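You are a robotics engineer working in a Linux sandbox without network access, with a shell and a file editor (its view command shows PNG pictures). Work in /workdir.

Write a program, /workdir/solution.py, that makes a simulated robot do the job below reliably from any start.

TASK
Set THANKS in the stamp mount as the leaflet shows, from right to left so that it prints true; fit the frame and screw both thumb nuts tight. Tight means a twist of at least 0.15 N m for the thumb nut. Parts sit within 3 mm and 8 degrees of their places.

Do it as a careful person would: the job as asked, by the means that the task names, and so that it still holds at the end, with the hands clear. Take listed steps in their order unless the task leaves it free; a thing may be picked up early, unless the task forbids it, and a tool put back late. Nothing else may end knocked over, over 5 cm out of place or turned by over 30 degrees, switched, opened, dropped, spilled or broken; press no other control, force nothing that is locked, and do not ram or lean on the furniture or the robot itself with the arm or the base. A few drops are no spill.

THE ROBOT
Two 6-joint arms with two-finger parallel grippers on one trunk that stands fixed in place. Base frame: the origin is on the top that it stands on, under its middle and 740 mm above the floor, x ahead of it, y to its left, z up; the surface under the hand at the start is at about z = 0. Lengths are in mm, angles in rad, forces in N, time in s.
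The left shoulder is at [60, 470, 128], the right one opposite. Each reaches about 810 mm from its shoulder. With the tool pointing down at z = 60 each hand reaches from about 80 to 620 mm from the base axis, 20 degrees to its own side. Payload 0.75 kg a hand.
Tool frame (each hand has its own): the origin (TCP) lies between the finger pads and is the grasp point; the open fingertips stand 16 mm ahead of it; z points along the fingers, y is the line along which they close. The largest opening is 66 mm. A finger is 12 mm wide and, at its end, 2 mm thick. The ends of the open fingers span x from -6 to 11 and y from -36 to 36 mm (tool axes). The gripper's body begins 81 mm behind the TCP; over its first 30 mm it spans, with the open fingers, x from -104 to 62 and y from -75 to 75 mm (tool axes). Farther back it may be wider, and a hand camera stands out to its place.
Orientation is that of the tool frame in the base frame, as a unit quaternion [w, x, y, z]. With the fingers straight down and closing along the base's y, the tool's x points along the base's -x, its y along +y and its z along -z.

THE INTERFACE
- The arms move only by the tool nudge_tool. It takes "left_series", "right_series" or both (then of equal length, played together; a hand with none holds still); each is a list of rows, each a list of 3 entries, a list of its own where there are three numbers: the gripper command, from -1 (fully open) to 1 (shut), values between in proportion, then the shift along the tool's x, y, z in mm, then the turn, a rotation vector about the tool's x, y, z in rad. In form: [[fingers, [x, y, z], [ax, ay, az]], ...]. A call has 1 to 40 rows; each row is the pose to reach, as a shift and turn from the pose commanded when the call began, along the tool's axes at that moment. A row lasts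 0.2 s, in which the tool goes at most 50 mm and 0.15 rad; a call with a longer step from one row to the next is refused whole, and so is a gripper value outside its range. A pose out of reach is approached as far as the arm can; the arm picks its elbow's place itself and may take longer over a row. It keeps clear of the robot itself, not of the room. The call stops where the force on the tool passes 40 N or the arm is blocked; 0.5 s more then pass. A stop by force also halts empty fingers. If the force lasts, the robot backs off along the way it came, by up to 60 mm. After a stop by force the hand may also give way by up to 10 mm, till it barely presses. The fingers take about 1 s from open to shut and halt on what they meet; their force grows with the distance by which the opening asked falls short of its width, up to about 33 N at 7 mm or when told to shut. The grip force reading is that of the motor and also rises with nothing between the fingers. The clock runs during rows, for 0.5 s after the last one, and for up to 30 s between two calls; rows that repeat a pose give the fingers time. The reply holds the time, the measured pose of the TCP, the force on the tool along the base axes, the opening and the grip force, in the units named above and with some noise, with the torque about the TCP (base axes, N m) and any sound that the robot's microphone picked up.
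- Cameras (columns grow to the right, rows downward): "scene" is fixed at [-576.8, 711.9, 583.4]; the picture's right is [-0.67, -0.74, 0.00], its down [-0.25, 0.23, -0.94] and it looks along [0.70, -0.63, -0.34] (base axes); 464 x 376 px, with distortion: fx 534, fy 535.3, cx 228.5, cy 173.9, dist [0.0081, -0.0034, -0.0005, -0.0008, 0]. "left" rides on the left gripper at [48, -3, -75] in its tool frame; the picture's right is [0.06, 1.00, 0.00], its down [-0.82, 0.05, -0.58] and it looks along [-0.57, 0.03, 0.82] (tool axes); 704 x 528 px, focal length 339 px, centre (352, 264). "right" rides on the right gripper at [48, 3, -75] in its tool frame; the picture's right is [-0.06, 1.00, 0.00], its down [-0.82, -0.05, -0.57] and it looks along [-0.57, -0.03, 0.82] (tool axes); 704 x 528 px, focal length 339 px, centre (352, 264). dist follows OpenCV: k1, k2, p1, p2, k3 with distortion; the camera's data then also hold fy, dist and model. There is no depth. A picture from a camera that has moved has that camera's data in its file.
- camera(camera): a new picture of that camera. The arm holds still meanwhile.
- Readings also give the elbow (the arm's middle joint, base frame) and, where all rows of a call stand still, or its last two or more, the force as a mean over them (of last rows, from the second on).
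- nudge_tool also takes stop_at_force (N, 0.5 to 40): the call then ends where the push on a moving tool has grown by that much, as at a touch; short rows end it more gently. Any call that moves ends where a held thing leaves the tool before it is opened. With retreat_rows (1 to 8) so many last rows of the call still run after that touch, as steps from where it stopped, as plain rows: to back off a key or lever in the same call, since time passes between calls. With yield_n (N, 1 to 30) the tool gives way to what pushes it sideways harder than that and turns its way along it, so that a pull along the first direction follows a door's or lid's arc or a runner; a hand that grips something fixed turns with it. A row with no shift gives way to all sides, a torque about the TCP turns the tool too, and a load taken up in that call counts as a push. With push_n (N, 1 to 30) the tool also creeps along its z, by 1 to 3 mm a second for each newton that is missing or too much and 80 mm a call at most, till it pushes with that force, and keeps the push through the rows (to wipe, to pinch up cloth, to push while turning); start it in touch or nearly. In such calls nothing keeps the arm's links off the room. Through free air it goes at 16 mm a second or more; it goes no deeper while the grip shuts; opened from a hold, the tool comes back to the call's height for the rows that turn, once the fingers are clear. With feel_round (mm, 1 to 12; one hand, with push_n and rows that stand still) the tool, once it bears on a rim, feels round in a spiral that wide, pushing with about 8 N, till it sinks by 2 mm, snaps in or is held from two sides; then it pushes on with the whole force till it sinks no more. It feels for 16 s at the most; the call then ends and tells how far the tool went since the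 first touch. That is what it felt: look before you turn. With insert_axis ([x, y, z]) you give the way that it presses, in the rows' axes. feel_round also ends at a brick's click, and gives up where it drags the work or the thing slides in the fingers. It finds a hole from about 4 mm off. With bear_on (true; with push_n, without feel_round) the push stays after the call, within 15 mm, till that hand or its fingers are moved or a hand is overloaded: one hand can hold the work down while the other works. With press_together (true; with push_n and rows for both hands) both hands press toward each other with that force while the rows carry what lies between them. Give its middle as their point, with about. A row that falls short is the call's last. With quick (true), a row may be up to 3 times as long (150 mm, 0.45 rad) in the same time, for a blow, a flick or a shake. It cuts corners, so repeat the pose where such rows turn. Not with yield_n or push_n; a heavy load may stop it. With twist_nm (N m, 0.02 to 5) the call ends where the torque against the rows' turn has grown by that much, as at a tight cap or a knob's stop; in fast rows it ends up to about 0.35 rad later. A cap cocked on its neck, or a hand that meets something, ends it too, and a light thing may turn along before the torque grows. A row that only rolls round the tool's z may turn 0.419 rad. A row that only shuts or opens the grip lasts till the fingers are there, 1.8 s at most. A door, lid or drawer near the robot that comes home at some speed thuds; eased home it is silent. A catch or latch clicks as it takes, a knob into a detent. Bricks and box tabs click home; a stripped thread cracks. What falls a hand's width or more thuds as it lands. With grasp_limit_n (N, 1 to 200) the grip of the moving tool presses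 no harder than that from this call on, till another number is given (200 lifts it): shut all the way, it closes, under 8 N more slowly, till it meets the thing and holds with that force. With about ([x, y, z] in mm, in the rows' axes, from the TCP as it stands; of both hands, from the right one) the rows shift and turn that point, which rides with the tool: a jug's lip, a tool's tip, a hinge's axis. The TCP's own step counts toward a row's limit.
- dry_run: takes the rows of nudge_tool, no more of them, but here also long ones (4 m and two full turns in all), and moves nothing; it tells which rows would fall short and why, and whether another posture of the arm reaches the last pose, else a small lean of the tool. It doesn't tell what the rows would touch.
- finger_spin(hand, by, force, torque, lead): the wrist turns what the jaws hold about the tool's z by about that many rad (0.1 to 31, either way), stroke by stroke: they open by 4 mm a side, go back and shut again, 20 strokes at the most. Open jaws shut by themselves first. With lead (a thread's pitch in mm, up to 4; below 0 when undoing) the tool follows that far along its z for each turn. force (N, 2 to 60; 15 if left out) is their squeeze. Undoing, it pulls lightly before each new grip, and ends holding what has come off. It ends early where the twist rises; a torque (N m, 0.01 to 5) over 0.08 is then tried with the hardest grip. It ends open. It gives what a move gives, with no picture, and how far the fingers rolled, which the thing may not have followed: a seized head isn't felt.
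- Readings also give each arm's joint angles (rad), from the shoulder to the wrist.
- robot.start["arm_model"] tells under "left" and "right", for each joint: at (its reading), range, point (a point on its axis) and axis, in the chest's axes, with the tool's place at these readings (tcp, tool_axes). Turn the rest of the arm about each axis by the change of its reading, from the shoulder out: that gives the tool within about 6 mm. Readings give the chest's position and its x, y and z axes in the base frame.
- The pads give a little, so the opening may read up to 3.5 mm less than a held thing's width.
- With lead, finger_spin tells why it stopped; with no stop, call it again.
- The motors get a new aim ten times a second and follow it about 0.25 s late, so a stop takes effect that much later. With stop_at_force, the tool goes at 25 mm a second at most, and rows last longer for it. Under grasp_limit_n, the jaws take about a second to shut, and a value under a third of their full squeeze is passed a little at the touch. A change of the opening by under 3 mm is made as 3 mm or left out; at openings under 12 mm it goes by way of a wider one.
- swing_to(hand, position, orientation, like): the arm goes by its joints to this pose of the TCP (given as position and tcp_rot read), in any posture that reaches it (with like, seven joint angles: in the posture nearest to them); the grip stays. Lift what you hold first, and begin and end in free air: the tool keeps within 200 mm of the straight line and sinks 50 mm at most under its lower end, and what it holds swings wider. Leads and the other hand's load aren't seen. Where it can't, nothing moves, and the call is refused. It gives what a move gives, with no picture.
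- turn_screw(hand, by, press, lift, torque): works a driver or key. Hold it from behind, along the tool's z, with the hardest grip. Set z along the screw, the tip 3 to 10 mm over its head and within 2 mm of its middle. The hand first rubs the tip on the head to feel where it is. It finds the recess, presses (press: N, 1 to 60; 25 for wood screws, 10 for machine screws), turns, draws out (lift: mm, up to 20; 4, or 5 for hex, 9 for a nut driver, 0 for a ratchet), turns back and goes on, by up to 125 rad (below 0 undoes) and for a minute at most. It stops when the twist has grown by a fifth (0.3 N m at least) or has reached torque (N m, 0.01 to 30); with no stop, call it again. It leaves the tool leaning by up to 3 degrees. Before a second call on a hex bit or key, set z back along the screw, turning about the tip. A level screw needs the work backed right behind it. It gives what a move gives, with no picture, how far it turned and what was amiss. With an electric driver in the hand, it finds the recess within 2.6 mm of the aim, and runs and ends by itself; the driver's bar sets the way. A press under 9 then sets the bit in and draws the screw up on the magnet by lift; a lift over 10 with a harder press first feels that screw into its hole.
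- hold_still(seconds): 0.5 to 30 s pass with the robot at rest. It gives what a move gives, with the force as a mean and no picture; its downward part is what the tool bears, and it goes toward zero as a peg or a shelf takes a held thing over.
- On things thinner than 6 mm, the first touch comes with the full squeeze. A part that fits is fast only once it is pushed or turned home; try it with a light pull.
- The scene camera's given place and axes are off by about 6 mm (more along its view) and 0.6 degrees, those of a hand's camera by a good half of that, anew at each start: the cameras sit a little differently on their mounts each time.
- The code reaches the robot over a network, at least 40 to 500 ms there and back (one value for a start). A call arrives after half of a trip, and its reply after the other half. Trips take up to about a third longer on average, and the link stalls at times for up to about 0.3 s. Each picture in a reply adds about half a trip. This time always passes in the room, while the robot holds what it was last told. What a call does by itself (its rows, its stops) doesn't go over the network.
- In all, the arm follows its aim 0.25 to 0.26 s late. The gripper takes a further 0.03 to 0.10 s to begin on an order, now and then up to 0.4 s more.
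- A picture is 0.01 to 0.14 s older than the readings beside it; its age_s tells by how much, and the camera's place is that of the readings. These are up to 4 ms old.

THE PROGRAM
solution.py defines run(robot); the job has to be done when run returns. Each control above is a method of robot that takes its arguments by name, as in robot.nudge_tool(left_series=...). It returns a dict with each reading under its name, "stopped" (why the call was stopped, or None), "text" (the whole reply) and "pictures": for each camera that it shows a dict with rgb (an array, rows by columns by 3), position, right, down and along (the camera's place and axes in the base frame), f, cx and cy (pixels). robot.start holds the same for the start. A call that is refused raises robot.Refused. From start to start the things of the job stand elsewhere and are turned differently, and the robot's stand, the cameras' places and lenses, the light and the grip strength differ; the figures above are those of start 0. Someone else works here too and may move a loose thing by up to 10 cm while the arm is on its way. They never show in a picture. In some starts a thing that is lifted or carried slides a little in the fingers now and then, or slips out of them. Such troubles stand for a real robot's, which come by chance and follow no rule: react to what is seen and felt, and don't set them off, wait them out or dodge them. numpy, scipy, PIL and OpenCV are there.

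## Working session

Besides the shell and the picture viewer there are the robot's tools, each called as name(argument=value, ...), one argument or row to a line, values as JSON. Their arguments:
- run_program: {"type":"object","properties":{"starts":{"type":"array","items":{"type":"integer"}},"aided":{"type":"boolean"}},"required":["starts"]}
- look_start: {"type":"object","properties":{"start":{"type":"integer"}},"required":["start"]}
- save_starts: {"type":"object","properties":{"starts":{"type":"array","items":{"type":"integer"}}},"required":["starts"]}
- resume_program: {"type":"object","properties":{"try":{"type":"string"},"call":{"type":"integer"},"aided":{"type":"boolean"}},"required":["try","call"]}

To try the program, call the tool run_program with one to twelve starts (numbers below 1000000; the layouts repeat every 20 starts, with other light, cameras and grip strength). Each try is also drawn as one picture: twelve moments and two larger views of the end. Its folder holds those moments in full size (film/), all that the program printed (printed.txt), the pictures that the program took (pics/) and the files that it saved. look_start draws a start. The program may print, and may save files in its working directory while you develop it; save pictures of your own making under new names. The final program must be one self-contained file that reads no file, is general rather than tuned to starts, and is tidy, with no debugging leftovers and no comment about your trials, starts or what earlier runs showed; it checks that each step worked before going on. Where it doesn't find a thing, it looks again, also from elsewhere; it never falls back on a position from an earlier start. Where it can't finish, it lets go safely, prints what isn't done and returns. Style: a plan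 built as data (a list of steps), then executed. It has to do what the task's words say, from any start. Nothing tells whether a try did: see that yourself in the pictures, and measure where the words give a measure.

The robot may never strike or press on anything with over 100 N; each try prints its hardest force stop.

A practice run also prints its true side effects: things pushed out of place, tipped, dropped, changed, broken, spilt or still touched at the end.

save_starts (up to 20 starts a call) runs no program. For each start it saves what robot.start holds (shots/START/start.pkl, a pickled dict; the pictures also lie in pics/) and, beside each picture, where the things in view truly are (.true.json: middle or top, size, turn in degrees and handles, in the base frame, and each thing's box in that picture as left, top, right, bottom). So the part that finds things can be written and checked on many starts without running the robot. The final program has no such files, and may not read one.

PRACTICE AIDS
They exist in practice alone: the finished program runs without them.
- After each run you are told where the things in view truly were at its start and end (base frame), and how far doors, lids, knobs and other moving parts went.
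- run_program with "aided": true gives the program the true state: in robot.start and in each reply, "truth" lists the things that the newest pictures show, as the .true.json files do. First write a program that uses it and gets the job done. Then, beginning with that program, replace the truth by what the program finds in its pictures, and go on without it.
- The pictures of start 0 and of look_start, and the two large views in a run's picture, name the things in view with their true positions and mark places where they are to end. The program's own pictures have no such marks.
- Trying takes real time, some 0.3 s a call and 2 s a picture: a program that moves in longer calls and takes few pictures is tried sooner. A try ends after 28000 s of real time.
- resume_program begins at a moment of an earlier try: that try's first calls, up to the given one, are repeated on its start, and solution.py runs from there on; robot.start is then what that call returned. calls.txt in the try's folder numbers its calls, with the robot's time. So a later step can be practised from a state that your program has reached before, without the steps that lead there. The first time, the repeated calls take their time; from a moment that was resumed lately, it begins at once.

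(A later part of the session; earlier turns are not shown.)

```bash
cd /workdir && wc -l src/* dev/* && cat src/a_geom.py src/b_shapes.py src/c_sight.py
```

```text
      72 src/a_geom.py
     124 src/b_shapes.py
     149 src/c_sight.py
     188 src/d_hand.py
      82 src/e_find.py
     122 src/f_calibrate.py
     118 src/g_bench.py
     126 src/h_plan.py
     146 src/i_carry.py
      84 src/j_fit.py
       7 src/z_run.py
      13 dev/an3.py
      22 dev/ba0.py
      52 dev/ba1.py
      34 dev/ba2.py
      19 dev/ba3.py
      25 dev/ba4.py
      31 dev/base.py
      71 dev/base2.py
      76 dev/blk.pkl
      14 dev/build.py
      45 dev/dims.py
      41 dev/edge.py
      53 dev/fing.py
      45 dev/fing2.py
      18 dev/hid.py
      85 dev/hid0.pkl
      16 dev/hid2.py
      20 dev/joints.py
       8 dev/joints2.py
      26 dev/joints3.py
      24 dev/joints4.py
      16 dev/joints5.py
      21 dev/kin.py
      10 dev/layouts.py
      14 dev/letters0.py
      70 dev/letters1.py
      39 dev/lib.py
    6237 dev/m1.png
    7545 dev/m2.png
   15170 dev/m_left.png
   15213 dev/m_right.png
   18370 dev/m_scene.png
      17 dev/mont.py
      13 dev/prof.py
      80 dev/shapefit.py
      12 dev/t_col.py
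      11 dev/t_mount.py
      29 dev/t_plan.py
      16 dev/t_sight.py
       5 dev/t_stock.py
       7 dev/t_views.py
      54 dev/trace.py
      12 dev/tri.py
      19 dev/x_fric.py
      22 dev/x_survey.py
   64958 total
import itertools

import cv2
import numpy as np
from scipy.optimize import linear_sum_assignment
from scipy.spatial.transform import Rotation


# ---------------------------------------------------------------- geometry (mm, rad, 4 x 4 poses)

def spin(vector):
    return cv2.Rodrigues(np.asarray(vector, float))[0]


def turn_between(a, b):
    """The rotation vector that takes the axes of pose a to those of pose b."""
    return Rotation.from_matrix(b[:3, :3] @ a[:3, :3].T).as_rotvec()


def pose(position=(0, 0, 0), axes=np.eye(3)):
    result = np.eye(4)
    result[:3, :3], result[:3, 3] = axes, position
    return result


def upright(position, yaw):
    return pose(position, spin((0, 0, yaw)))


def yaw_of(place):
    return np.arctan2(place[1, 0] - place[0, 1], place[0, 0] + place[1, 1])


def tilt_of(place):
    return np.arccos(np.clip(place[2, 2], -1, 1))


def moved(place, shift=(0, 0, 0), turn=(0, 0, 0)):
    """The pose shifted and turned about its own origin, along the outer axes."""
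    return pose(place[:3, 3] + shift, spin(turn) @ place[:3, :3])


def raised(place, height):
    return moved(place, (0, 0, height))


def difference(a, b):
    """How pose b lies in the axes of pose a, as shift and rotation vector."""
    step = inverse(a) @ b
    return np.r_[step[:3, 3], turn_between(np.eye(4), step)]


def carry(place, points):
    return np.asarray(points, float) @ place[:3, :3].T + place[:3, 3]


def unit(vectors):
    return vectors / np.maximum(np.linalg.norm(vectors, axis=-1, keepdims=True), 1e-9)


def grid(*axes):
    return np.array(list(itertools.product(*axes)), float)


def around(reach, step):
    return np.arange(-int(reach / step), int(reach / step) + 1) * step


inverse, norm = np.linalg.inv, np.linalg.norm
DOWN = np.diag([-1.0, 1.0, -1.0])
UP = np.array([0.0, 0.0, 1.0])
STILL = np.eye(4)


# ---------------------------------------------------------------- the things, as edges that a camera can see

def line(a, b, step, side=(0, 0, 0)):
    """Points along an edge, with its direction and the side from which it shows (zero: any)."""
    a, b = np.array(a, float), np.array(b, float)
    count = max(1, int(norm(b - a) / step))
    points = a + np.arange(1, count + 1)[:, None] / (count + 1) * (b - a)
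    return points, np.tile(unit(b - a), (count, 1)), np.tile(np.array(side, float), (count, 1))


def loop(corners, z, step, shows=0):
    """A level, anticlockwise outline; with shows 1 only its near walls count, with -1 only its far ones."""
    return [line((*a, z), (*b, z), step, shows * np.array([b[1] - a[1], a[0] - b[0], 0]))
            for a, b in zip(corners, np.roll(corners, -1, axis=0))]


def oblong(x, y):
    return np.array([(-x, -y), (x, -y), (x, y), (-x, y)])


def ring(radius, count, middle=(0, 0)):
    angles = np.arange(count) * 2 * np.pi / count
    return middle + radius / np.cos(np.pi / count) * np.stack([np.cos(angles), np.sin(angles)], axis=1)


def posts(corners, low, high, step):
    return [line((*corner, low), (*corner, high), step) for corner in corners]


def box(x, y, low, high):
    return (-x, -y, low), (x, y, high)


class Shape:
    """Edges in a thing's own axes, and the solid boxes that hide some of them."""

    def __init__(self, edges, solids=()):
        self.points, self.tangents, self.sides = (np.vstack(part) for part in zip(*edges))
        self.solids = np.array(solids, float).reshape(-1, 2, 3)

    def shown(self, eye):
        return ((self.sides * (eye - self.points)).sum(1) >= 0) & ~self.hides(self.points, eye, -0.1)

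    def hides(self, points, eye, margin):
        rays = (eye - points + 1e-6)[:, None]
        a = (self.solids[:, 0] - margin - points[:, None]) / rays
        b = (self.solids[:, 1] + margin - points[:, None]) / rays
        enter, leave = np.minimum(a, b).max(2), np.maximum(a, b).min(2)
        return ((enter < leave) & (leave > 0) & (enter < 1)).any(1)


# Outlines of the raised letters as seen from above, in tenths of a mm; a letter's top points along its block's y.
LETTERS = {name: [np.reshape(part, (-1, 2)) / 10 for part in parts] for name, parts in {
    "T": [[-73, 39, -24, 39, -24, -80, 24, -80, 24, 39, 73, 39, 73, 80, -73, 80]],
    "H": [[-73, -80, -26, -80, -26, -20, 26, -20, 26, -80, 73, -80, 73, 80, 26, 80, 26, 22, -26, 22, -26, 80, -73, 80]],
    "A": [[-73, -80, -29, -80, -22, -58, 22, -58, 29, -80, 73, -80, 25, 80, -25, 80], [0, 33, 14, -21, -14, -21]],
    "N": [[-73, -80, -32, -80, 29, -4, 29, -80, 73, -80, 73, 80, 32, 80, -29, 4, -29, 80, -73, 80]],
    "K": [[-24, 13, -73, -80, -22, -80, 7, -24, 29, -43, 29, -80, 73, -80, 73, 80, 29, 80, 29, 13, -19, 80, -73, 80]],
    "S": [[40, 73, 5, 80, -22, 78, -50, 68, -64, 52, -69, 29, -27, 27, -14, 41, 6, 44, 20, 36, 6, 25, -44, 12,
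           -66, -3, -73, -27, -66, -53, -48, -72, -15, -80, 20, -79, 48, -71, 66, -53, 73, -26, 29, -23, 17, -38,
           -6, -43, -23, -33, -10, -23, 38, -11, 61, 3, 70, 25, 64, 54]],
    "O": [[-22, 79, -50, 66, -67, 41, -73, 0, -67, -41, -50, -66, -22, -79, 22, -79, 50, -66, 67, -41, 73, 0,
           67, 41, 50, 66, 22, 79], [0, 43, 16, 38, 27, 20, 27, -20, 16, -38, 0, -43, -16, -38, -27, -20, -27, 20, -16, 38]],
    "U": [[-73, 80, -73, -25, -61, -58, -38, -74, 0, -81, 38, -74, 61, -58, 73, -25, 73, 80, 26, 80, 26, -22,
           17, -36, 0, -42, -17, -36, -26, -22, -26, 80]],
}.items()}
LETTER_TOP = 28.4
BLOCK_WIDTH = 19.0
MOUNT_TOP, RECESS_FLOOR, RECESS_END = 25.2, 17.7, 57.9
STUD_Y, STUD_TOP = 92.0, 40.1
FRAME_THICKNESS, FRAME_SEAT, REST_HEIGHT, NUT_HEIGHT = 4.0, 25.7, 12.0, 11.0
NUT_SEAT = FRAME_SEAT + FRAME_THICKNESS


def block_shape(outlines):
    foot, body = oblong(9.5, 15), oblong(9.5, 11)
    edges = loop(foot, 1.6, 2) + loop(foot, 8, 2)[::2] + loop(body, 23.8, 2.5) + loop(oblong(8.5, 9.7), 26, 2.5)
    edges += posts(foot, 1.6, 8, 2) + posts(body, 8, 23.8, 2)
    edges += [line((*a, 8), (*b, 8), 1.5) for a, b in zip(foot, body)]
    for outline in outlines:
        edges += loop(outline, LETTER_TOP, 1.3, -1) + loop(outline, 26, 1.3, 1)
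    return Shape(edges, [box(9.5, 15, 1.6, 8), box(9.5, 11, 1.6, 23.8), box(8.5, 9.7, 1.6, 26)])


def mount_shape(with_plate):
    recess = oblong(15.5, RECESS_END)
    edges = loop(oblong(25, 108), MOUNT_TOP, 3) + loop(recess, MOUNT_TOP, 2.5) + loop(recess, RECESS_FLOOR, 4)
    solids = [box(40, 133, 0, 9.4), box(25, 108, 0, RECESS_FLOOR),
              ((-25, -108, 0), (-15.5, 108, MOUNT_TOP)), ((15.5, -108, 0), (25, 108, MOUNT_TOP)),
              ((-25, -108, 0), (25, -RECESS_END, MOUNT_TOP)), ((-25, RECESS_END, 0), (25, 108, MOUNT_TOP))]
    if with_plate:
        edges += loop(oblong(40, 133), 9.4, 4) + loop(oblong(40, 133), 0, 6)
        for screw in oblong(25, 121):
            edges += loop(ring(3.6, 8, screw), 10.4, 9)
    return Shape(edges, solids)


def frame_shape():
    top = FRAME_THICKNESS
    edges = loop(oblong(21, 106), top, 3) + loop(oblong(11.8, 58.2), top, 3) + loop(oblong(21, 106), 0, 6, 1)
    for y in (-STUD_Y, STUD_Y):
        edges += loop(ring(3.4, 12, (0, y)), top, 9)
    return Shape(edges, [box(21, 106, 0, top - 0.3)])


def nut_shape():
    return Shape(loop(ring(12.3, 48), NUT_HEIGHT, 9) + loop(ring(3.1, 20), NUT_HEIGHT, 9) + loop(ring(12.2, 48), 0, 9, 1))


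def finger_shape(opening):
    """The straight edges of both fingers' silhouettes, in the tool's axes."""
    edges = [((-2.0, 0, 14.7), (-23.0, 5.9, -42.4)), ((-0.9, -0.15, 15.87), (7.2, -0.05, 16.24)),
             ((8.6, 2.6, 14.7), (16.0, 19.4, -23.1))]
    return Shape([line(*(np.add(ends, (0, opening / 2, 0)) * (1, side, 1)), step)
                  for side in (-1, 1) for ends, step in zip(edges, (1.7, 0.8, 1.4))])


FINGER_HULLS = [[(-1.5, 0, 16), (8.3, 0, 16.3), (8.4, 2.4, 15.5), (17.5, 22.7, -30.5), (17.5, 4.9, -30.5),
                 (-27, 7, -53), (-27, 45, -53)],
                [(26, 16, -39), (26, 70, -39), (-10, 16, -60), (-10, 70, -60)]]
SHAPES = {name: block_shape(outlines) for name, outlines in LETTERS.items()}
SHAPES.update(frame=frame_shape(), nut=nut_shape(), mount=mount_shape(True), body=mount_shape(False))


# ---------------------------------------------------------------- fitting shapes to pictures

def solve(residuals, start, rounds, robust=0, scale=1.0):
    """Gauss-Newton steps; the first robust residuals lose weight beyond scale. Gives the solution and its information."""
    x = np.array(start, float)
    for _ in range(rounds):
        r = residuals(x)
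        jacobian = np.stack([(residuals(x + 1e-5 * e) - r) / 1e-5 for e in np.eye(len(x))], axis=1)
        weights = np.r_[1 / (1 + (r[:robust] / scale) ** 2), np.ones(len(r) - robust)]
        information = jacobian.T @ (weights[:, None] * jacobian)
        x -= np.linalg.solve(information, jacobian.T @ (weights * r))
    return x, information


def sample(image, pixels):
    pixels = pixels.astype(np.float32)
    return cv2.remap(image, pixels[..., 0], pixels[..., 1], cv2.INTER_CUBIC, borderMode=cv2.BORDER_REPLICATE)


def edge_field(image, blur):
    """The thin edges of a picture, each as the cosine and sine of twice its normal's angle, spread by blur."""
    gx, gy = (cv2.Sobel(image, cv2.CV_32F, *order) for order in ((1, 0), (0, 1)))
    strongest = (gx ** 2 + gy ** 2).argmax(2)[..., None]
    light = cv2.GaussianBlur(image.mean(2), (0, 0), 2) + 20
    gx, gy = (np.take_along_axis(g, strongest, 2)[..., 0] / light for g in (gx, gy))
    edges = cv2.Canny((gx * 1000).astype(np.int16), (gy * 1000).astype(np.int16), 120, 240, L2gradient=True) > 0
    angle = 2 * np.arctan2(gy, gx)
    return cv2.GaussianBlur(np.dstack([np.cos(angle), np.sin(angle)]) * edges[..., None], (0, 0), blur) * blur * 2.5


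class Fit:
    """Where a shape was found, and how many of its edge points in sight lie on edges of the picture."""

    def __init__(self, place, hits, in_sight, information):
        self.place, self.hits, self.share, self.information = place, hits, hits / max(in_sight, 1), information

    def sound(self, share=0.6, hits=30):
        return self.share >= share and self.hits >= hits


class View:
    """One picture of a hand's camera, and the joints with which it was taken."""

    def __init__(self, hand, picture, joints, opening):
        self.hand, self.joints, self.opening = hand, joints, opening
        self.image = cv2.GaussianBlur(picture["rgb"].astype(np.float32) * hand.white, (0, 0), 0.7)
        self.focal, self.centre = picture["f"], np.array([picture["cx"], picture["cy"]]) - 0.5
        self.covers = []
        self.update()

    def update(self):
        """Takes over the hand's newest calibration."""
        self.tool = self.hand.true_pose(self.joints)
        self.camera = self.tool @ self.hand.eye
        fingers = np.zeros(self.image.shape[:2], np.uint8)
        for side, hull in itertools.product((-1, 1), FINGER_HULLS):
            corners = self.project(carry(self.tool, np.add(hull, (0, self.opening / 2, 0)) * (1, side, 1)))
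            cv2.fillConvexPoly(fingers, cv2.convexHull(corners.round().astype(np.int32)), 1)
        self.free = cv2.dilate(fingers, np.ones((7, 7), np.uint8)) == 0
        self.free[:3] = self.free[-3:] = self.free[:, :3] = self.free[:, -3:] = False

    def project(self, points):
        local = (points - self.camera[:3, 3]) @ self.camera[:3, :3]
        return self.focal * local[..., :2] / np.maximum(local[..., 2:], 1) + self.centre

    def ground(self, pixel, z):
        ray = self.camera[:3, :3] @ np.r_[(pixel - self.centre) / self.focal, 1]
        return self.camera[:3, 3] + ray * (z - self.camera[2, 3]) / min(ray[2], -1e-3)

    def index(self, pixels):
        limit = np.array(self.free.shape[::-1]) - 1
        whole = np.clip(pixels.round(), 0, limit).astype(int)
        return whole[..., 1], whole[..., 0]

    def sees(self, points):
        return self.free[self.index(self.project(points))]

    def shown_size(self, shape, place):
        """How much of the shape is in sight, and how near."""
        return self.sees(carry(place, shape.points)).mean() ** 2 / norm(place[:3, 3] - self.camera[:3, 3])

    def outline(self, shape, place):
        """The shape's points that face the camera and that no other thing hides, with their pixels and normals."""
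        eye = self.camera[:3, 3]
        shown = shape.shown(carry(inverse(place), eye))
        for cover, where in self.covers:
            if cover is not shape:
                shown &= ~cover.hides(carry(inverse(where) @ place, shape.points), carry(inverse(where), eye), 0.8)
        points = shape.points[shown]
        pixels = self.project(carry(place, points))
        along = unit(self.project(carry(place, points + 0.1 * shape.tangents[shown])) - pixels)
        return points, pixels, along[:, ::-1] * (1, -1)

    def nearest_edges(self, pixels, normals, reach):
        """How far along each normal the best edge lies, and whether there is one."""
        steps = np.arange(-reach - 1, reach + 1.01, 0.5)
        across = pixels[:, None] + steps[:, None] * normals[:, None]
        along = (normals[:, ::-1] * (1, -1))[:, None]
        profile = sum(sample(self.image, across + k * along) for k in (-1.5, 0, 1.5)) / 3
        slope = norm(profile[:, 2:] - profile[:, :-2], axis=2) / (profile.mean((1, 2))[:, None] + 20)
        before, here, after = slope[:, :-2], slope[:, 1:-1], slope[:, 2:]
        steps = steps[2:-2]
        merit = here * (here >= np.maximum(before, after)) * (here > 0.03) * np.exp(-(steps / reach) ** 2)
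        best = np.arange(len(pixels)), merit.argmax(1)
        bend = np.minimum(before[best] - 2 * here[best] + after[best], -1e-9)
        return steps[best[1]] + 0.25 * (before[best] - after[best]) / bend, merit[best] > 0

    def refine(self, shape, guess, slack, reaches=(5, 3, 2), axes=np.eye(3), masked=True):
        """Draws the shape onto the nearest edges. slack: how far off the guess may be, in shift and turn along axes."""
        def placed(x):
            return moved(guess, axes @ x[:3], axes @ x[3:])

        x = np.zeros(6)
        for reach in reaches:
            points, pixels, normals = self.outline(shape, placed(x))
            inside = self.free[self.index(pixels)] if masked else (abs(pixels - self.centre) < self.centre - 3).all(1)
            if inside.sum() < 12:
                return Fit(guess, 0, 0, None)
            offsets, found = self.nearest_edges(pixels[inside], normals[inside], reach)
            points, pixels, normals = (part[inside][found] for part in (points, pixels, normals))
            targets = pixels + offsets[found, None] * normals

            def misses(x):
                return ((self.project(carry(placed(x), points)) - targets) * normals).sum(1)

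            noise = 0.3 * reach
            x, information = solve(lambda x: np.r_[misses(x) / noise, x / slack], x, 2, len(points), 0.7)
        return Fit(placed(x), int((abs(misses(x)) < 0.7).sum()), int(inside.sum()), information)

    def search(self, shape, guess, offsets, blur, slack, axes=np.eye(3), masked=True):
        """Tries the guess shifted and turned by each row of offsets, and refines the most promising ones."""
        points, _, normals = self.outline(shape, guess)
        if len(points) < 12:
            return Fit(guess, 0, 0, None)
        points, normals = (part[::len(points) // 150 + 1] for part in (points, normals))
        field = edge_field(self.image, blur) * (self.free[..., None] if masked else 1)
        wanted = np.stack([normals[:, 0] ** 2 - normals[:, 1] ** 2, 2 * normals.prod(1)], axis=1)
        shifts, turns = offsets[:, :3] @ axes.T, offsets[:, 3:] @ axes.T
        arms = points @ guess[:3, :3].T
        scores = []
        for rows in np.array_split(np.arange(len(offsets)), len(offsets) // 2000 + 1):
            turned = arms @ Rotation.from_rotvec(turns[rows]).as_matrix().transpose(0, 2, 1)
            pixels = self.project(turned + guess[:3, 3] + shifts[rows, None])
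            scores.append((field[self.index(pixels)] * wanted).sum((1, 2)))
        starts = [moved(guess, shifts[k], turns[k]) for k in np.argsort(-np.concatenate(scores))[:6]]
        fits = [self.refine(shape, start, slack, (2 * blur + 1, blur + 1, 2, 2), axes, masked) for start in starts]
        return max(fits, key=lambda fit: fit.hits)
```

```bash
cd /workdir && cat src/d_hand.py src/e_find.py src/f_calibrate.py
```

```text
# ---------------------------------------------------------------- the hands

JOINTS = [0, 1, 3, 4, 5, 6]
WIDEST = 66.0
ROW_TIME = 0.2
STRAIGHTEST = 0.52
# How far a joint's command has to lead it, for the arm's weight and for friction: a fixed part, and a part that grows
# with each mm that the elbow stands out from the shoulder.
SAG = np.array([[0, -13.5, -5.2, 0, -1.3, 0], [0, -0.059, 0, 0, 0, 0]]) / 1000
FRICTION = np.array([[3, 13.3, 7.8, 3, 3.9, 4], [0, 0.031, 0, 0, 0, 0]]) / 1000


class Hand:
    """One arm with its gripper and camera. Poses are true ones: the readings, corrected by the calibration."""

    def __init__(self, robot, name):
        self.robot, self.name = robot, name
        start = robot.start
        model = start["arm_model"][name]
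        chest = pose(start["chest position"], np.transpose(start["chest axes"]))
        self.zero, self.limits = np.array(model["at"])[JOINTS], np.array(model["range"])[JOINTS]
        self.pivots = carry(chest, model["point"])[JOINTS]
        self.axes = unit(np.array(model["axis"])[JOINTS] @ chest[:3, :3].T)
        self.rest = chest @ pose(model["tcp"], Rotation.from_matrix(np.transpose(model["tool_axes"])).as_matrix())
        self.wrist = carry(inverse(self.rest), self.pivots[4]) * UP
        self.span = norm(carry(self.forward(np.array([0, 0, STRAIGHTEST, 0, 0, 0])), self.wrist) - self.pivots[1])
        self.offsets = np.zeros(6)
        self.read(start)
        self.aim = self.forward(self.joints)
        self.given_eye = inverse(self.aim) @ self.camera_pose(start["pictures"][name])
        self.eye, self.white = self.given_eye, np.ones(3, np.float32)
        self.grip, self.aim_known, self.last_goal = -1.0, False, None

    @staticmethod
    def camera_pose(picture):
        axes = np.transpose([picture["right"], picture["down"], picture["along"]])
        return pose(picture["position"], Rotation.from_matrix(axes).as_matrix())

    def read(self, reply):
        w, x, y, z = reply[self.name + "_tcp_rot"]
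        reading = pose(reply[self.name + "_position"], Rotation.from_quat([x, y, z, w]).as_matrix())
        self.joints = self.backward(reading, np.array(reply[self.name + "_joint angles"])[JOINTS])
        self.opening = reply[self.name + "_width"]

    def chain(self, joints):
        """The tool's pose, and each joint's axis and a point on it."""
        place, axes, pivots = np.eye(4), [], []
        for axis, pivot, angle in zip(self.axes, self.pivots, joints - self.zero):
            axes.append(place[:3, :3] @ axis)
            pivots.append(carry(place, pivot))
            turn = spin(axis * angle)
            place = place @ pose(pivot - turn @ pivot, turn)
        return place @ self.rest, np.array(axes), np.array(pivots)

    def forward(self, joints):
        return self.chain(joints)[0]

    def backward(self, goal, joints):
        joints = joints.copy()
        for _ in range(40):
            place, axes, pivots = self.chain(joints)
            jacobian = np.vstack([np.cross(axes, place[:3, 3] - pivots).T, axes.T * 200])
            error = np.r_[goal[:3, 3] - place[:3, 3], turn_between(place, goal) * 200]
            if norm(error) < 0.005:
                break
            step = np.linalg.solve(jacobian.T @ jacobian + 4 * np.eye(6), jacobian.T @ error)
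            joints += step / max(1, abs(step).max() / 0.4)
        return joints

    def true_pose(self, joints):
        return self.forward(joints + self.offsets)

    @property
    def tool(self):
        return self.true_pose(self.joints)

    def joints_for(self, goal):
        """The readings with which the tool truly stands at goal."""
        place = self.forward(self.zero)
        seed = self.zero.copy()
        bearing = [np.arctan2(*(p[:2, 3] - self.pivots[0, :2])[::-1]) for p in (place, goal)]
        seed[0] += (bearing[1] - bearing[0]) * self.axes[0, 2]
        roll = turn_between(self.forward(seed), goal) @ self.chain(seed)[1][5]
        seed[5] += roll
        joints = self.backward(goal, seed) - self.offsets
        joints[5] = (joints[5] + np.pi) % (2 * np.pi) - np.pi
        return joints

    def may_reach(self, goal):
        return norm(carry(goal, self.wrist) - self.pivots[1]) < self.span

    def reaches(self, goal):
        if not self.may_reach(goal):
            return False
        joints = self.joints_for(goal)
        inside = (joints > self.limits[:, 0] + 0.08).all() and (joints < self.limits[:, 1] - 0.08).all()
        return inside and norm(self.true_pose(joints) - goal) < 0.1

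    def look(self):
        picture = self.robot.camera(camera=self.name)["pictures"][self.name]
        self.joints = self.backward(self.camera_pose(picture) @ inverse(self.given_eye), self.joints)
        return View(self, picture, self.joints, self.opening)

    def send(self, commands, **options):
        """Plays commanded poses, one a row, with more rows between them where a step would be too long."""
        rows, last = [], self.aim
        for command in commands:
            shift, turn = command[:3, 3] - last[:3, 3], turn_between(last, command)
            parts = int(max(norm(shift) / 47, norm(turn) / 0.142)) + 1
            rows += [moved(last, shift * k / parts, turn * k / parts) for k in range(1, parts + 1)]
            last = command
        for first in range(0, len(rows), 20):
            steps = [inverse(self.aim) @ row for row in rows[first:first + 20]]
            series = [[self.grip, step[:3, 3].tolist(), turn_between(np.eye(4), step).tolist()] for step in steps]
            reply = self.robot.nudge_tool(**{self.name + "_series": series}, **options)
            self.read(reply)
            self.aim = self.aim @ steps[-1]
            if reply["stopped"] or "short by" in reply["text"]:
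                self.aim, self.aim_known = self.forward(self.joints), False
                return False
        return True

    def path(self, start, goal, speed):
        """Joint targets, one a row, that take the tool straight to goal and ease in and out."""
        begin, end = self.true_pose(start), self.joints_for(goal)
        way = goal[:3, 3] - begin[:3, 3]
        swing = abs((end - start)[5] - (end - start)[0]) + tilt_of(inverse(begin) @ goal)
        need = max(norm(way) / (speed * ROW_TIME), swing / 0.135)
        count = int(need + min(3, 1 + 2 * need))
        pace = np.minimum(np.minimum(np.arange(count) + 1, np.arange(count, 0, -1)), 3)
        for share in np.cumsum(pace) / pace.sum():
            between = start + self.offsets + share * (end - start)
            yield self.backward(pose(begin[:3, 3] + share * way, self.forward(between)[:3, :3]), between) - self.offsets

    def command_for(self, joints, senses):
        """The pose to command so that the joints come to these readings, each turning in its sense (0: at rest)."""
        place, _, pivots = self.chain(joints)
        load = np.array([1, (pivots[2] - pivots[1])[:2] @ unit((place[:3, 3] - pivots[0])[:2])])
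        return self.forward(joints + load @ SAG + senses * (load @ FRICTION))

    def move(self, *goals, speed=200.0, opening=None, pressing=False):
        """Goes through the goals, leading each joint by its friction; pressing, it goes on from its last goal."""
        if opening is not None:
            self.grip = 1 - 2 * opening / WIDEST
        target, senses = self.last_goal if pressing else (self.joints, np.zeros(6))
        farthest, commands = target, []
        for goal in goals:
            for target in self.path(target, goal, speed):
                step = target - farthest
                senses = np.where(abs(step) > 0.0012, np.sign(step), senses)
                farthest = np.where(step * senses > 0, target, farthest)
                commands.append(self.command_for(target, senses))
        self.last_goal = target, senses
        return self.send(commands + commands[-1:])

    def settle(self, goal, within=(1.2, 1.2, 1.5), tries=5, **options):
        """Moves to goal, and corrects until the tool is that near to it along each of its axes."""
        shift = np.zeros(3)
        for attempt in range(tries):
            self.move(moved(goal, shift), **options)
            error = difference(goal, self.tool)
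            if (abs(error[:3]) < within).all() and norm(error[3:]) < 0.015:
                return True
            shift += np.clip(goal[:3, 3] - self.tool[:3, 3], -3, 3) / (attempt + 2.5)
        note('settle off', dd(error))  #dev
        return False

    def swing(self, goal):
        """Goes to goal through free air, by a call that leaves no doubt about the commanded pose."""
        joints = self.joints_for(goal)
        self.aim = self.command_for(joints, 0)
        x, y, z, w = Rotation.from_matrix(self.aim[:3, :3]).as_quat().tolist()
        self.read(self.robot.swing_to(hand=self.name, position=self.aim[:3, 3].tolist(), orientation=[w, x, y, z],
                                      like=np.insert(joints, 2, 0).tolist()))
        self.aim_known = True

    def rise(self, height, **options):
        """Goes straight up to that height, unless the tool is higher."""
        if self.tool[2, 3] < height - 5:
            self.move(raised(self.tool, height - self.tool[2, 3]), **options)
        if not self.aim_known:
            self.swing(self.tool)

    def set_jaws(self, opening, **options):
        self.grip = 1 - 2 * opening / WIDEST
        self.send([self.aim], **options)


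# ---------------------------------------------------------------- finding the things

def tints(image):
    """How far each pixel leans to red (above 0) or brass (below 0), and how warm its colour is."""
    red, green, blue = image.transpose(2, 0, 1)
    light = image.mean(2) + 8
    return ((red + blue) / 2 - green) / light, (red - blue) / light


def normalised(patches):
    flat = patches.reshape(*patches.shape[:-2], -1)
    return unit(flat - flat.mean(-1, keepdims=True))


def letter_patterns():
    """Each letter at each of LETTER_YAWS, half a mm a pixel, drawn about its centre of area; and those centres."""
    patterns, centres = [], []
    for outlines in LETTERS.values():
        areas = [cv2.moments(outline.astype(np.float32)) for outline in outlines]
        signs = [1] + [-1] * (len(areas) - 1)
        total = [sum(sign * area[key] for sign, area in zip(signs, areas)) for key in ("m10", "m01", "m00")]
        centres.append(np.array([total[0], total[1], 0]) / total[2])
        for yaw in LETTER_YAWS:
            drawing = np.zeros((196, 196), np.float32)
            turned = [(outline - centres[-1][:2]) @ spin((0, 0, yaw))[:2, :2].T for outline in outlines]
            cv2.fillPoly(drawing, [(outline[:, ::-1] * 8 + 97.5).round().astype(np.int32) for outline in turned], 1)
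            patterns.append(cv2.resize(cv2.GaussianBlur(drawing, (0, 0), 5), (49, 49), interpolation=cv2.INTER_AREA))
    return normalised(np.array(patterns)), dict(zip(LETTERS, centres))


LETTER_YAWS = np.arange(72) * 2 * np.pi / 72
PATTERNS, INK_CENTRES = letter_patterns()


def patch(view, image, middle, reach, step):
    """The picture as it lies on a level plane round a point; rows run along x and columns along y."""
    steps = around(reach, step)
    points = middle + grid(steps, steps, [0]).reshape(len(steps), len(steps), 3)
    return sample(image, view.project(points)), view.sees(points)


def blobs(view, mask, z, smallest, largest):
    """The middles, taken at height z, of the mask's patches whose area in mm² lies in that range."""
    _, _, stats, middles = cv2.connectedComponentsWithStats((mask & view.free).astype(np.uint8))
    for pixels, middle in zip(stats[1:, cv2.CC_STAT_AREA], middles[1:]):
        if pixels >= 25:
            point, a, b = (view.ground(middle + step, z) for step in ((0, 0), (1, 0), (0, 1)))
            if smallest < pixels * norm(np.cross(a - point, b - point)) < largest and norm(point - view.camera[:3, 3]) < 480:
                yield point


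class Sighting:
    """A loose thing seen in one picture: for each kind that it may be, how well that fits and how it would lie."""

    def __init__(self, view, point, scores, places):
        self.view, self.point, self.scores, self.places = view, point, scores, places
        self.kind = max(scores, key=scores.get)


def sightings(view):
    lean, warmth = tints(view.image)
    found = []
    for point in blobs(view, lean > 0.22, LETTER_TOP - 0.7, 70, 380):
        wide, seen = patch(view, np.clip(lean, 0, 0.6) * view.image.mean(2) ** 0.5, point, 13.5, 0.5)
        if seen[8:-8, 8:-8].all():
            shifted = np.lib.stride_tricks.sliding_window_view(wide, (49, 49))
            match = (normalised(shifted).reshape(49, -1) @ PATTERNS.T).reshape(7, 7, len(LETTERS), -1)
            scores, places = {}, {}
            for k, letter in enumerate(LETTERS):
                i, j, turn = np.unravel_index(match[:, :, k].argmax(), (7, 7, len(LETTER_YAWS)))
                scores[letter] = match[i, j, k, turn]
                ink = upright((point[0] + (i - 3) / 2, point[1] + (j - 3) / 2, 0), LETTER_YAWS[turn])
                places[letter] = ink @ pose(-INK_CENTRES[letter])
            found.append(Sighting(view, point, scores, places))
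    brass = (lean < -0.13) & (warmth > 0.75)
    for point in blobs(view, cv2.morphologyEx(brass.astype(np.uint8), cv2.MORPH_CLOSE, np.ones((5, 5))) > 0, 6.5, 400, 1100):
        if patch(view, lean, point, 10, 5)[1].all():
            fit = view.refine(SHAPES["nut"], pose((point[0], point[1], 0)), (4, 4, 0.5, 0.005, 0.005, 0.001))
            found.append(Sighting(view, point, {"nut": fit.share}, {"nut": fit.place}))
    return found


# ---------------------------------------------------------------- calibration

TABLE = np.array([[40, -520], [600, 340]])
CELL = 2.0
CELLS = np.stack(np.meshgrid(*(np.arange(*ends, CELL) for ends in TABLE.T), indexing="ij"), axis=2)
# How far the joints' readings and the camera's given place on the hand may be off.
DOUBT = np.array([0.012, 0.012, 0.012, 0.04, 0.04, 0.04, 2.5, 2.5, 3.7, 0.0045, 0.0045, 0.0045])
WIDE = (50, 50, 50, 0.3, 0.3, 0.3)


def from_above(view, z):
    """The picture laid onto a level plane over the table, and which of its cells the camera sees well."""
    points = np.dstack([CELLS, np.full(CELLS.shape[:2], z)])
    eye = view.camera[:3, 3]
    return sample(view.image, view.project(points)), view.sees(points) & (norm(points - eye, axis=2) < 2 * eye[2])


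def balance_white(hand, views):
    """Scales the camera's colours so that the table is a middling grey."""
    table = np.vstack([image[seen] for image, seen in (from_above(view, 0) for view in views)])
    gain = np.float32(120 / np.median(table, axis=0))
    hand.white = hand.white * gain
    for view in views:
        view.image *= gain


def wooden(image):
    lean, warmth = tints(image)
    return (warmth > 0.22) & (lean < 0.15)


def facing(view, place):
    """Axes whose z points from the place to the camera."""
    toward = unit(view.camera[:3, 3] - place[:3, 3])
    across = unit(np.cross(place[:3, 1], toward))
    return np.transpose([across, np.cross(toward, across), toward])


def find_mount(view):
    """Fits the mount to a patch of wood of its size, if the picture shows one."""
    image, seen = from_above(view, 12)
    wood = cv2.morphologyEx((wooden(image) & seen).astype(np.uint8), cv2.MORPH_CLOSE, np.ones((3, 3)))
    wood = cv2.morphologyEx(wood, cv2.MORPH_OPEN, cv2.getStructuringElement(cv2.MORPH_ELLIPSE, (29, 29)))
    for outline in cv2.findContours(wood, cv2.RETR_EXTERNAL, cv2.CHAIN_APPROX_NONE)[0]:
        corners = TABLE[0] + CELL * cv2.boxPoints(cv2.minAreaRect(outline))[:, ::-1]
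        short, long = sorted((corners[1] - corners[0], corners[2] - corners[1]), key=norm)
        if 65 < norm(short) < 115 and 230 < norm(long) < 320:
            guess = upright((*corners.mean(0), 0), np.arctan(-long[0] / (long[1] + 1e-9)))
            tilts = around(0.09, 0.045)
            offsets = grid(around(9, 3), around(12, 4), around(24, 12), tilts, tilts, around(0.05, 0.025))
            return view.search(SHAPES["mount"], guess, offsets, 2.5, WIDE, facing(view, guess))
    return Fit(STILL, 0, 0, None)


class Observation:
    """Where a camera saw the mount, or its own fingers, and how much each direction of that counts."""

    def __init__(self, view, fit, of_fingers):
        self.hand, self.joints, self.of_fingers = view.hand, view.joints, of_fingers
        self.seen = inverse(view.camera) @ fit.place
        spread = 4 * inverse(fit.information) + np.diag([0.4, 0.4, 0.4, 0.0025, 0.0025, 0.0025]) ** 2
        self.weights = np.linalg.cholesky(inverse(spread)).T

    def misses(self, mount):
        thing = STILL if self.of_fingers else inverse(self.hand.true_pose(self.joints)) @ mount
        return self.weights @ difference(self.seen, inverse(self.hand.eye) @ thing)


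def observe(view, shape, guess, reaches, of_fingers=False):
    slack = (4, 4, 4, 0.01, 0.01, 0.01) if of_fingers else WIDE
    fit = view.refine(shape, guess, slack, reaches, guess[:3, :3], masked=not of_fingers)
    return [Observation(view, fit, of_fingers)] if fit.sound(0.6, 60) else []


def observe_fingers(view):
    return observe(view, finger_shape(view.opening), view.tool, (30, 20, 12, 8, 5, 3, 2), True)


def adjust(hands, observations, mount):
    """Sets the joints' offsets and the cameras' places to agree best with the observations. Gives the mount's place."""
    def apply(x):
        for hand, part in zip(hands, x[3:].reshape(-1, 12) * DOUBT):
            hand.offsets, hand.eye = part[:6], moved(hand.given_eye, part[6:9], part[9:])
        return moved(mount, (100 * x[0], 100 * x[1], 0), (0, 0, x[2]))

    def residuals(x):
        place = apply(x)
        return np.concatenate([observation.misses(place) for observation in observations] + [x])

    start = np.zeros(3 + 12 * len(hands))
    return apply(solve(residuals, solve(residuals, start, 2)[0], 4, 6 * len(observations), 2.5)[0])


def find_frame(views, mount):
    """Matches the frame's outline against all edges as seen from above, and fits it where it matches best."""
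    field, count, shape = 0, 0.5, SHAPES["frame"]
    for view in views:
        image, seen = from_above(view, REST_HEIGHT + FRAME_THICKNESS)
        field, count = field + edge_field(image, 1.0) * seen[..., None], count + seen
    on_mount = (abs((CELLS - mount[:2, 3]) @ mount[:2, :2]) < (46, 139)).all(2)
    field = np.float32(field * (~on_mount / count)[..., None])
    peaks = []
    for yaw in np.arange(-np.pi / 2, np.pi / 2, 0.035):
        points, along = (part @ spin((0, 0, yaw)).T for part in (shape.points, shape.tangents))
        pattern = np.zeros((111, 111, 2), np.float32)
        cells = (points[:, :2] / CELL + 55).round().astype(int)
        pattern[cells[:, 0], cells[:, 1]] = np.c_[along[:, 0] ** 2 - along[:, 1] ** 2, -2 * along[:, 0] * along[:, 1]]
        match = sum(cv2.filter2D(field[..., k], -1, pattern[..., k], borderType=cv2.BORDER_CONSTANT) for k in (0, 1))
        peaks.append((match.max(), (*CELLS.reshape(-1, 2)[match.argmax()], REST_HEIGHT), yaw))
    for _, position, yaw in sorted(peaks, reverse=True)[:8]:
        guess = upright(position, yaw)
        for view in sorted(views, key=lambda view: -view.shown_size(shape, guess))[:2]:
            fit = view.search(shape, guess, LEVEL_OFFSETS, 1.5, LEVEL_SLACK)
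            if fit.sound(0.7, 120):
                return fit.place
    return None


LEVEL_OFFSETS = grid(around(6, 1.5), around(6, 1.5), [0], [0], [0], around(0.045, 0.015))
LEVEL_SLACK = (3, 3, 1, 0.005, 0.005, 0.05)
```

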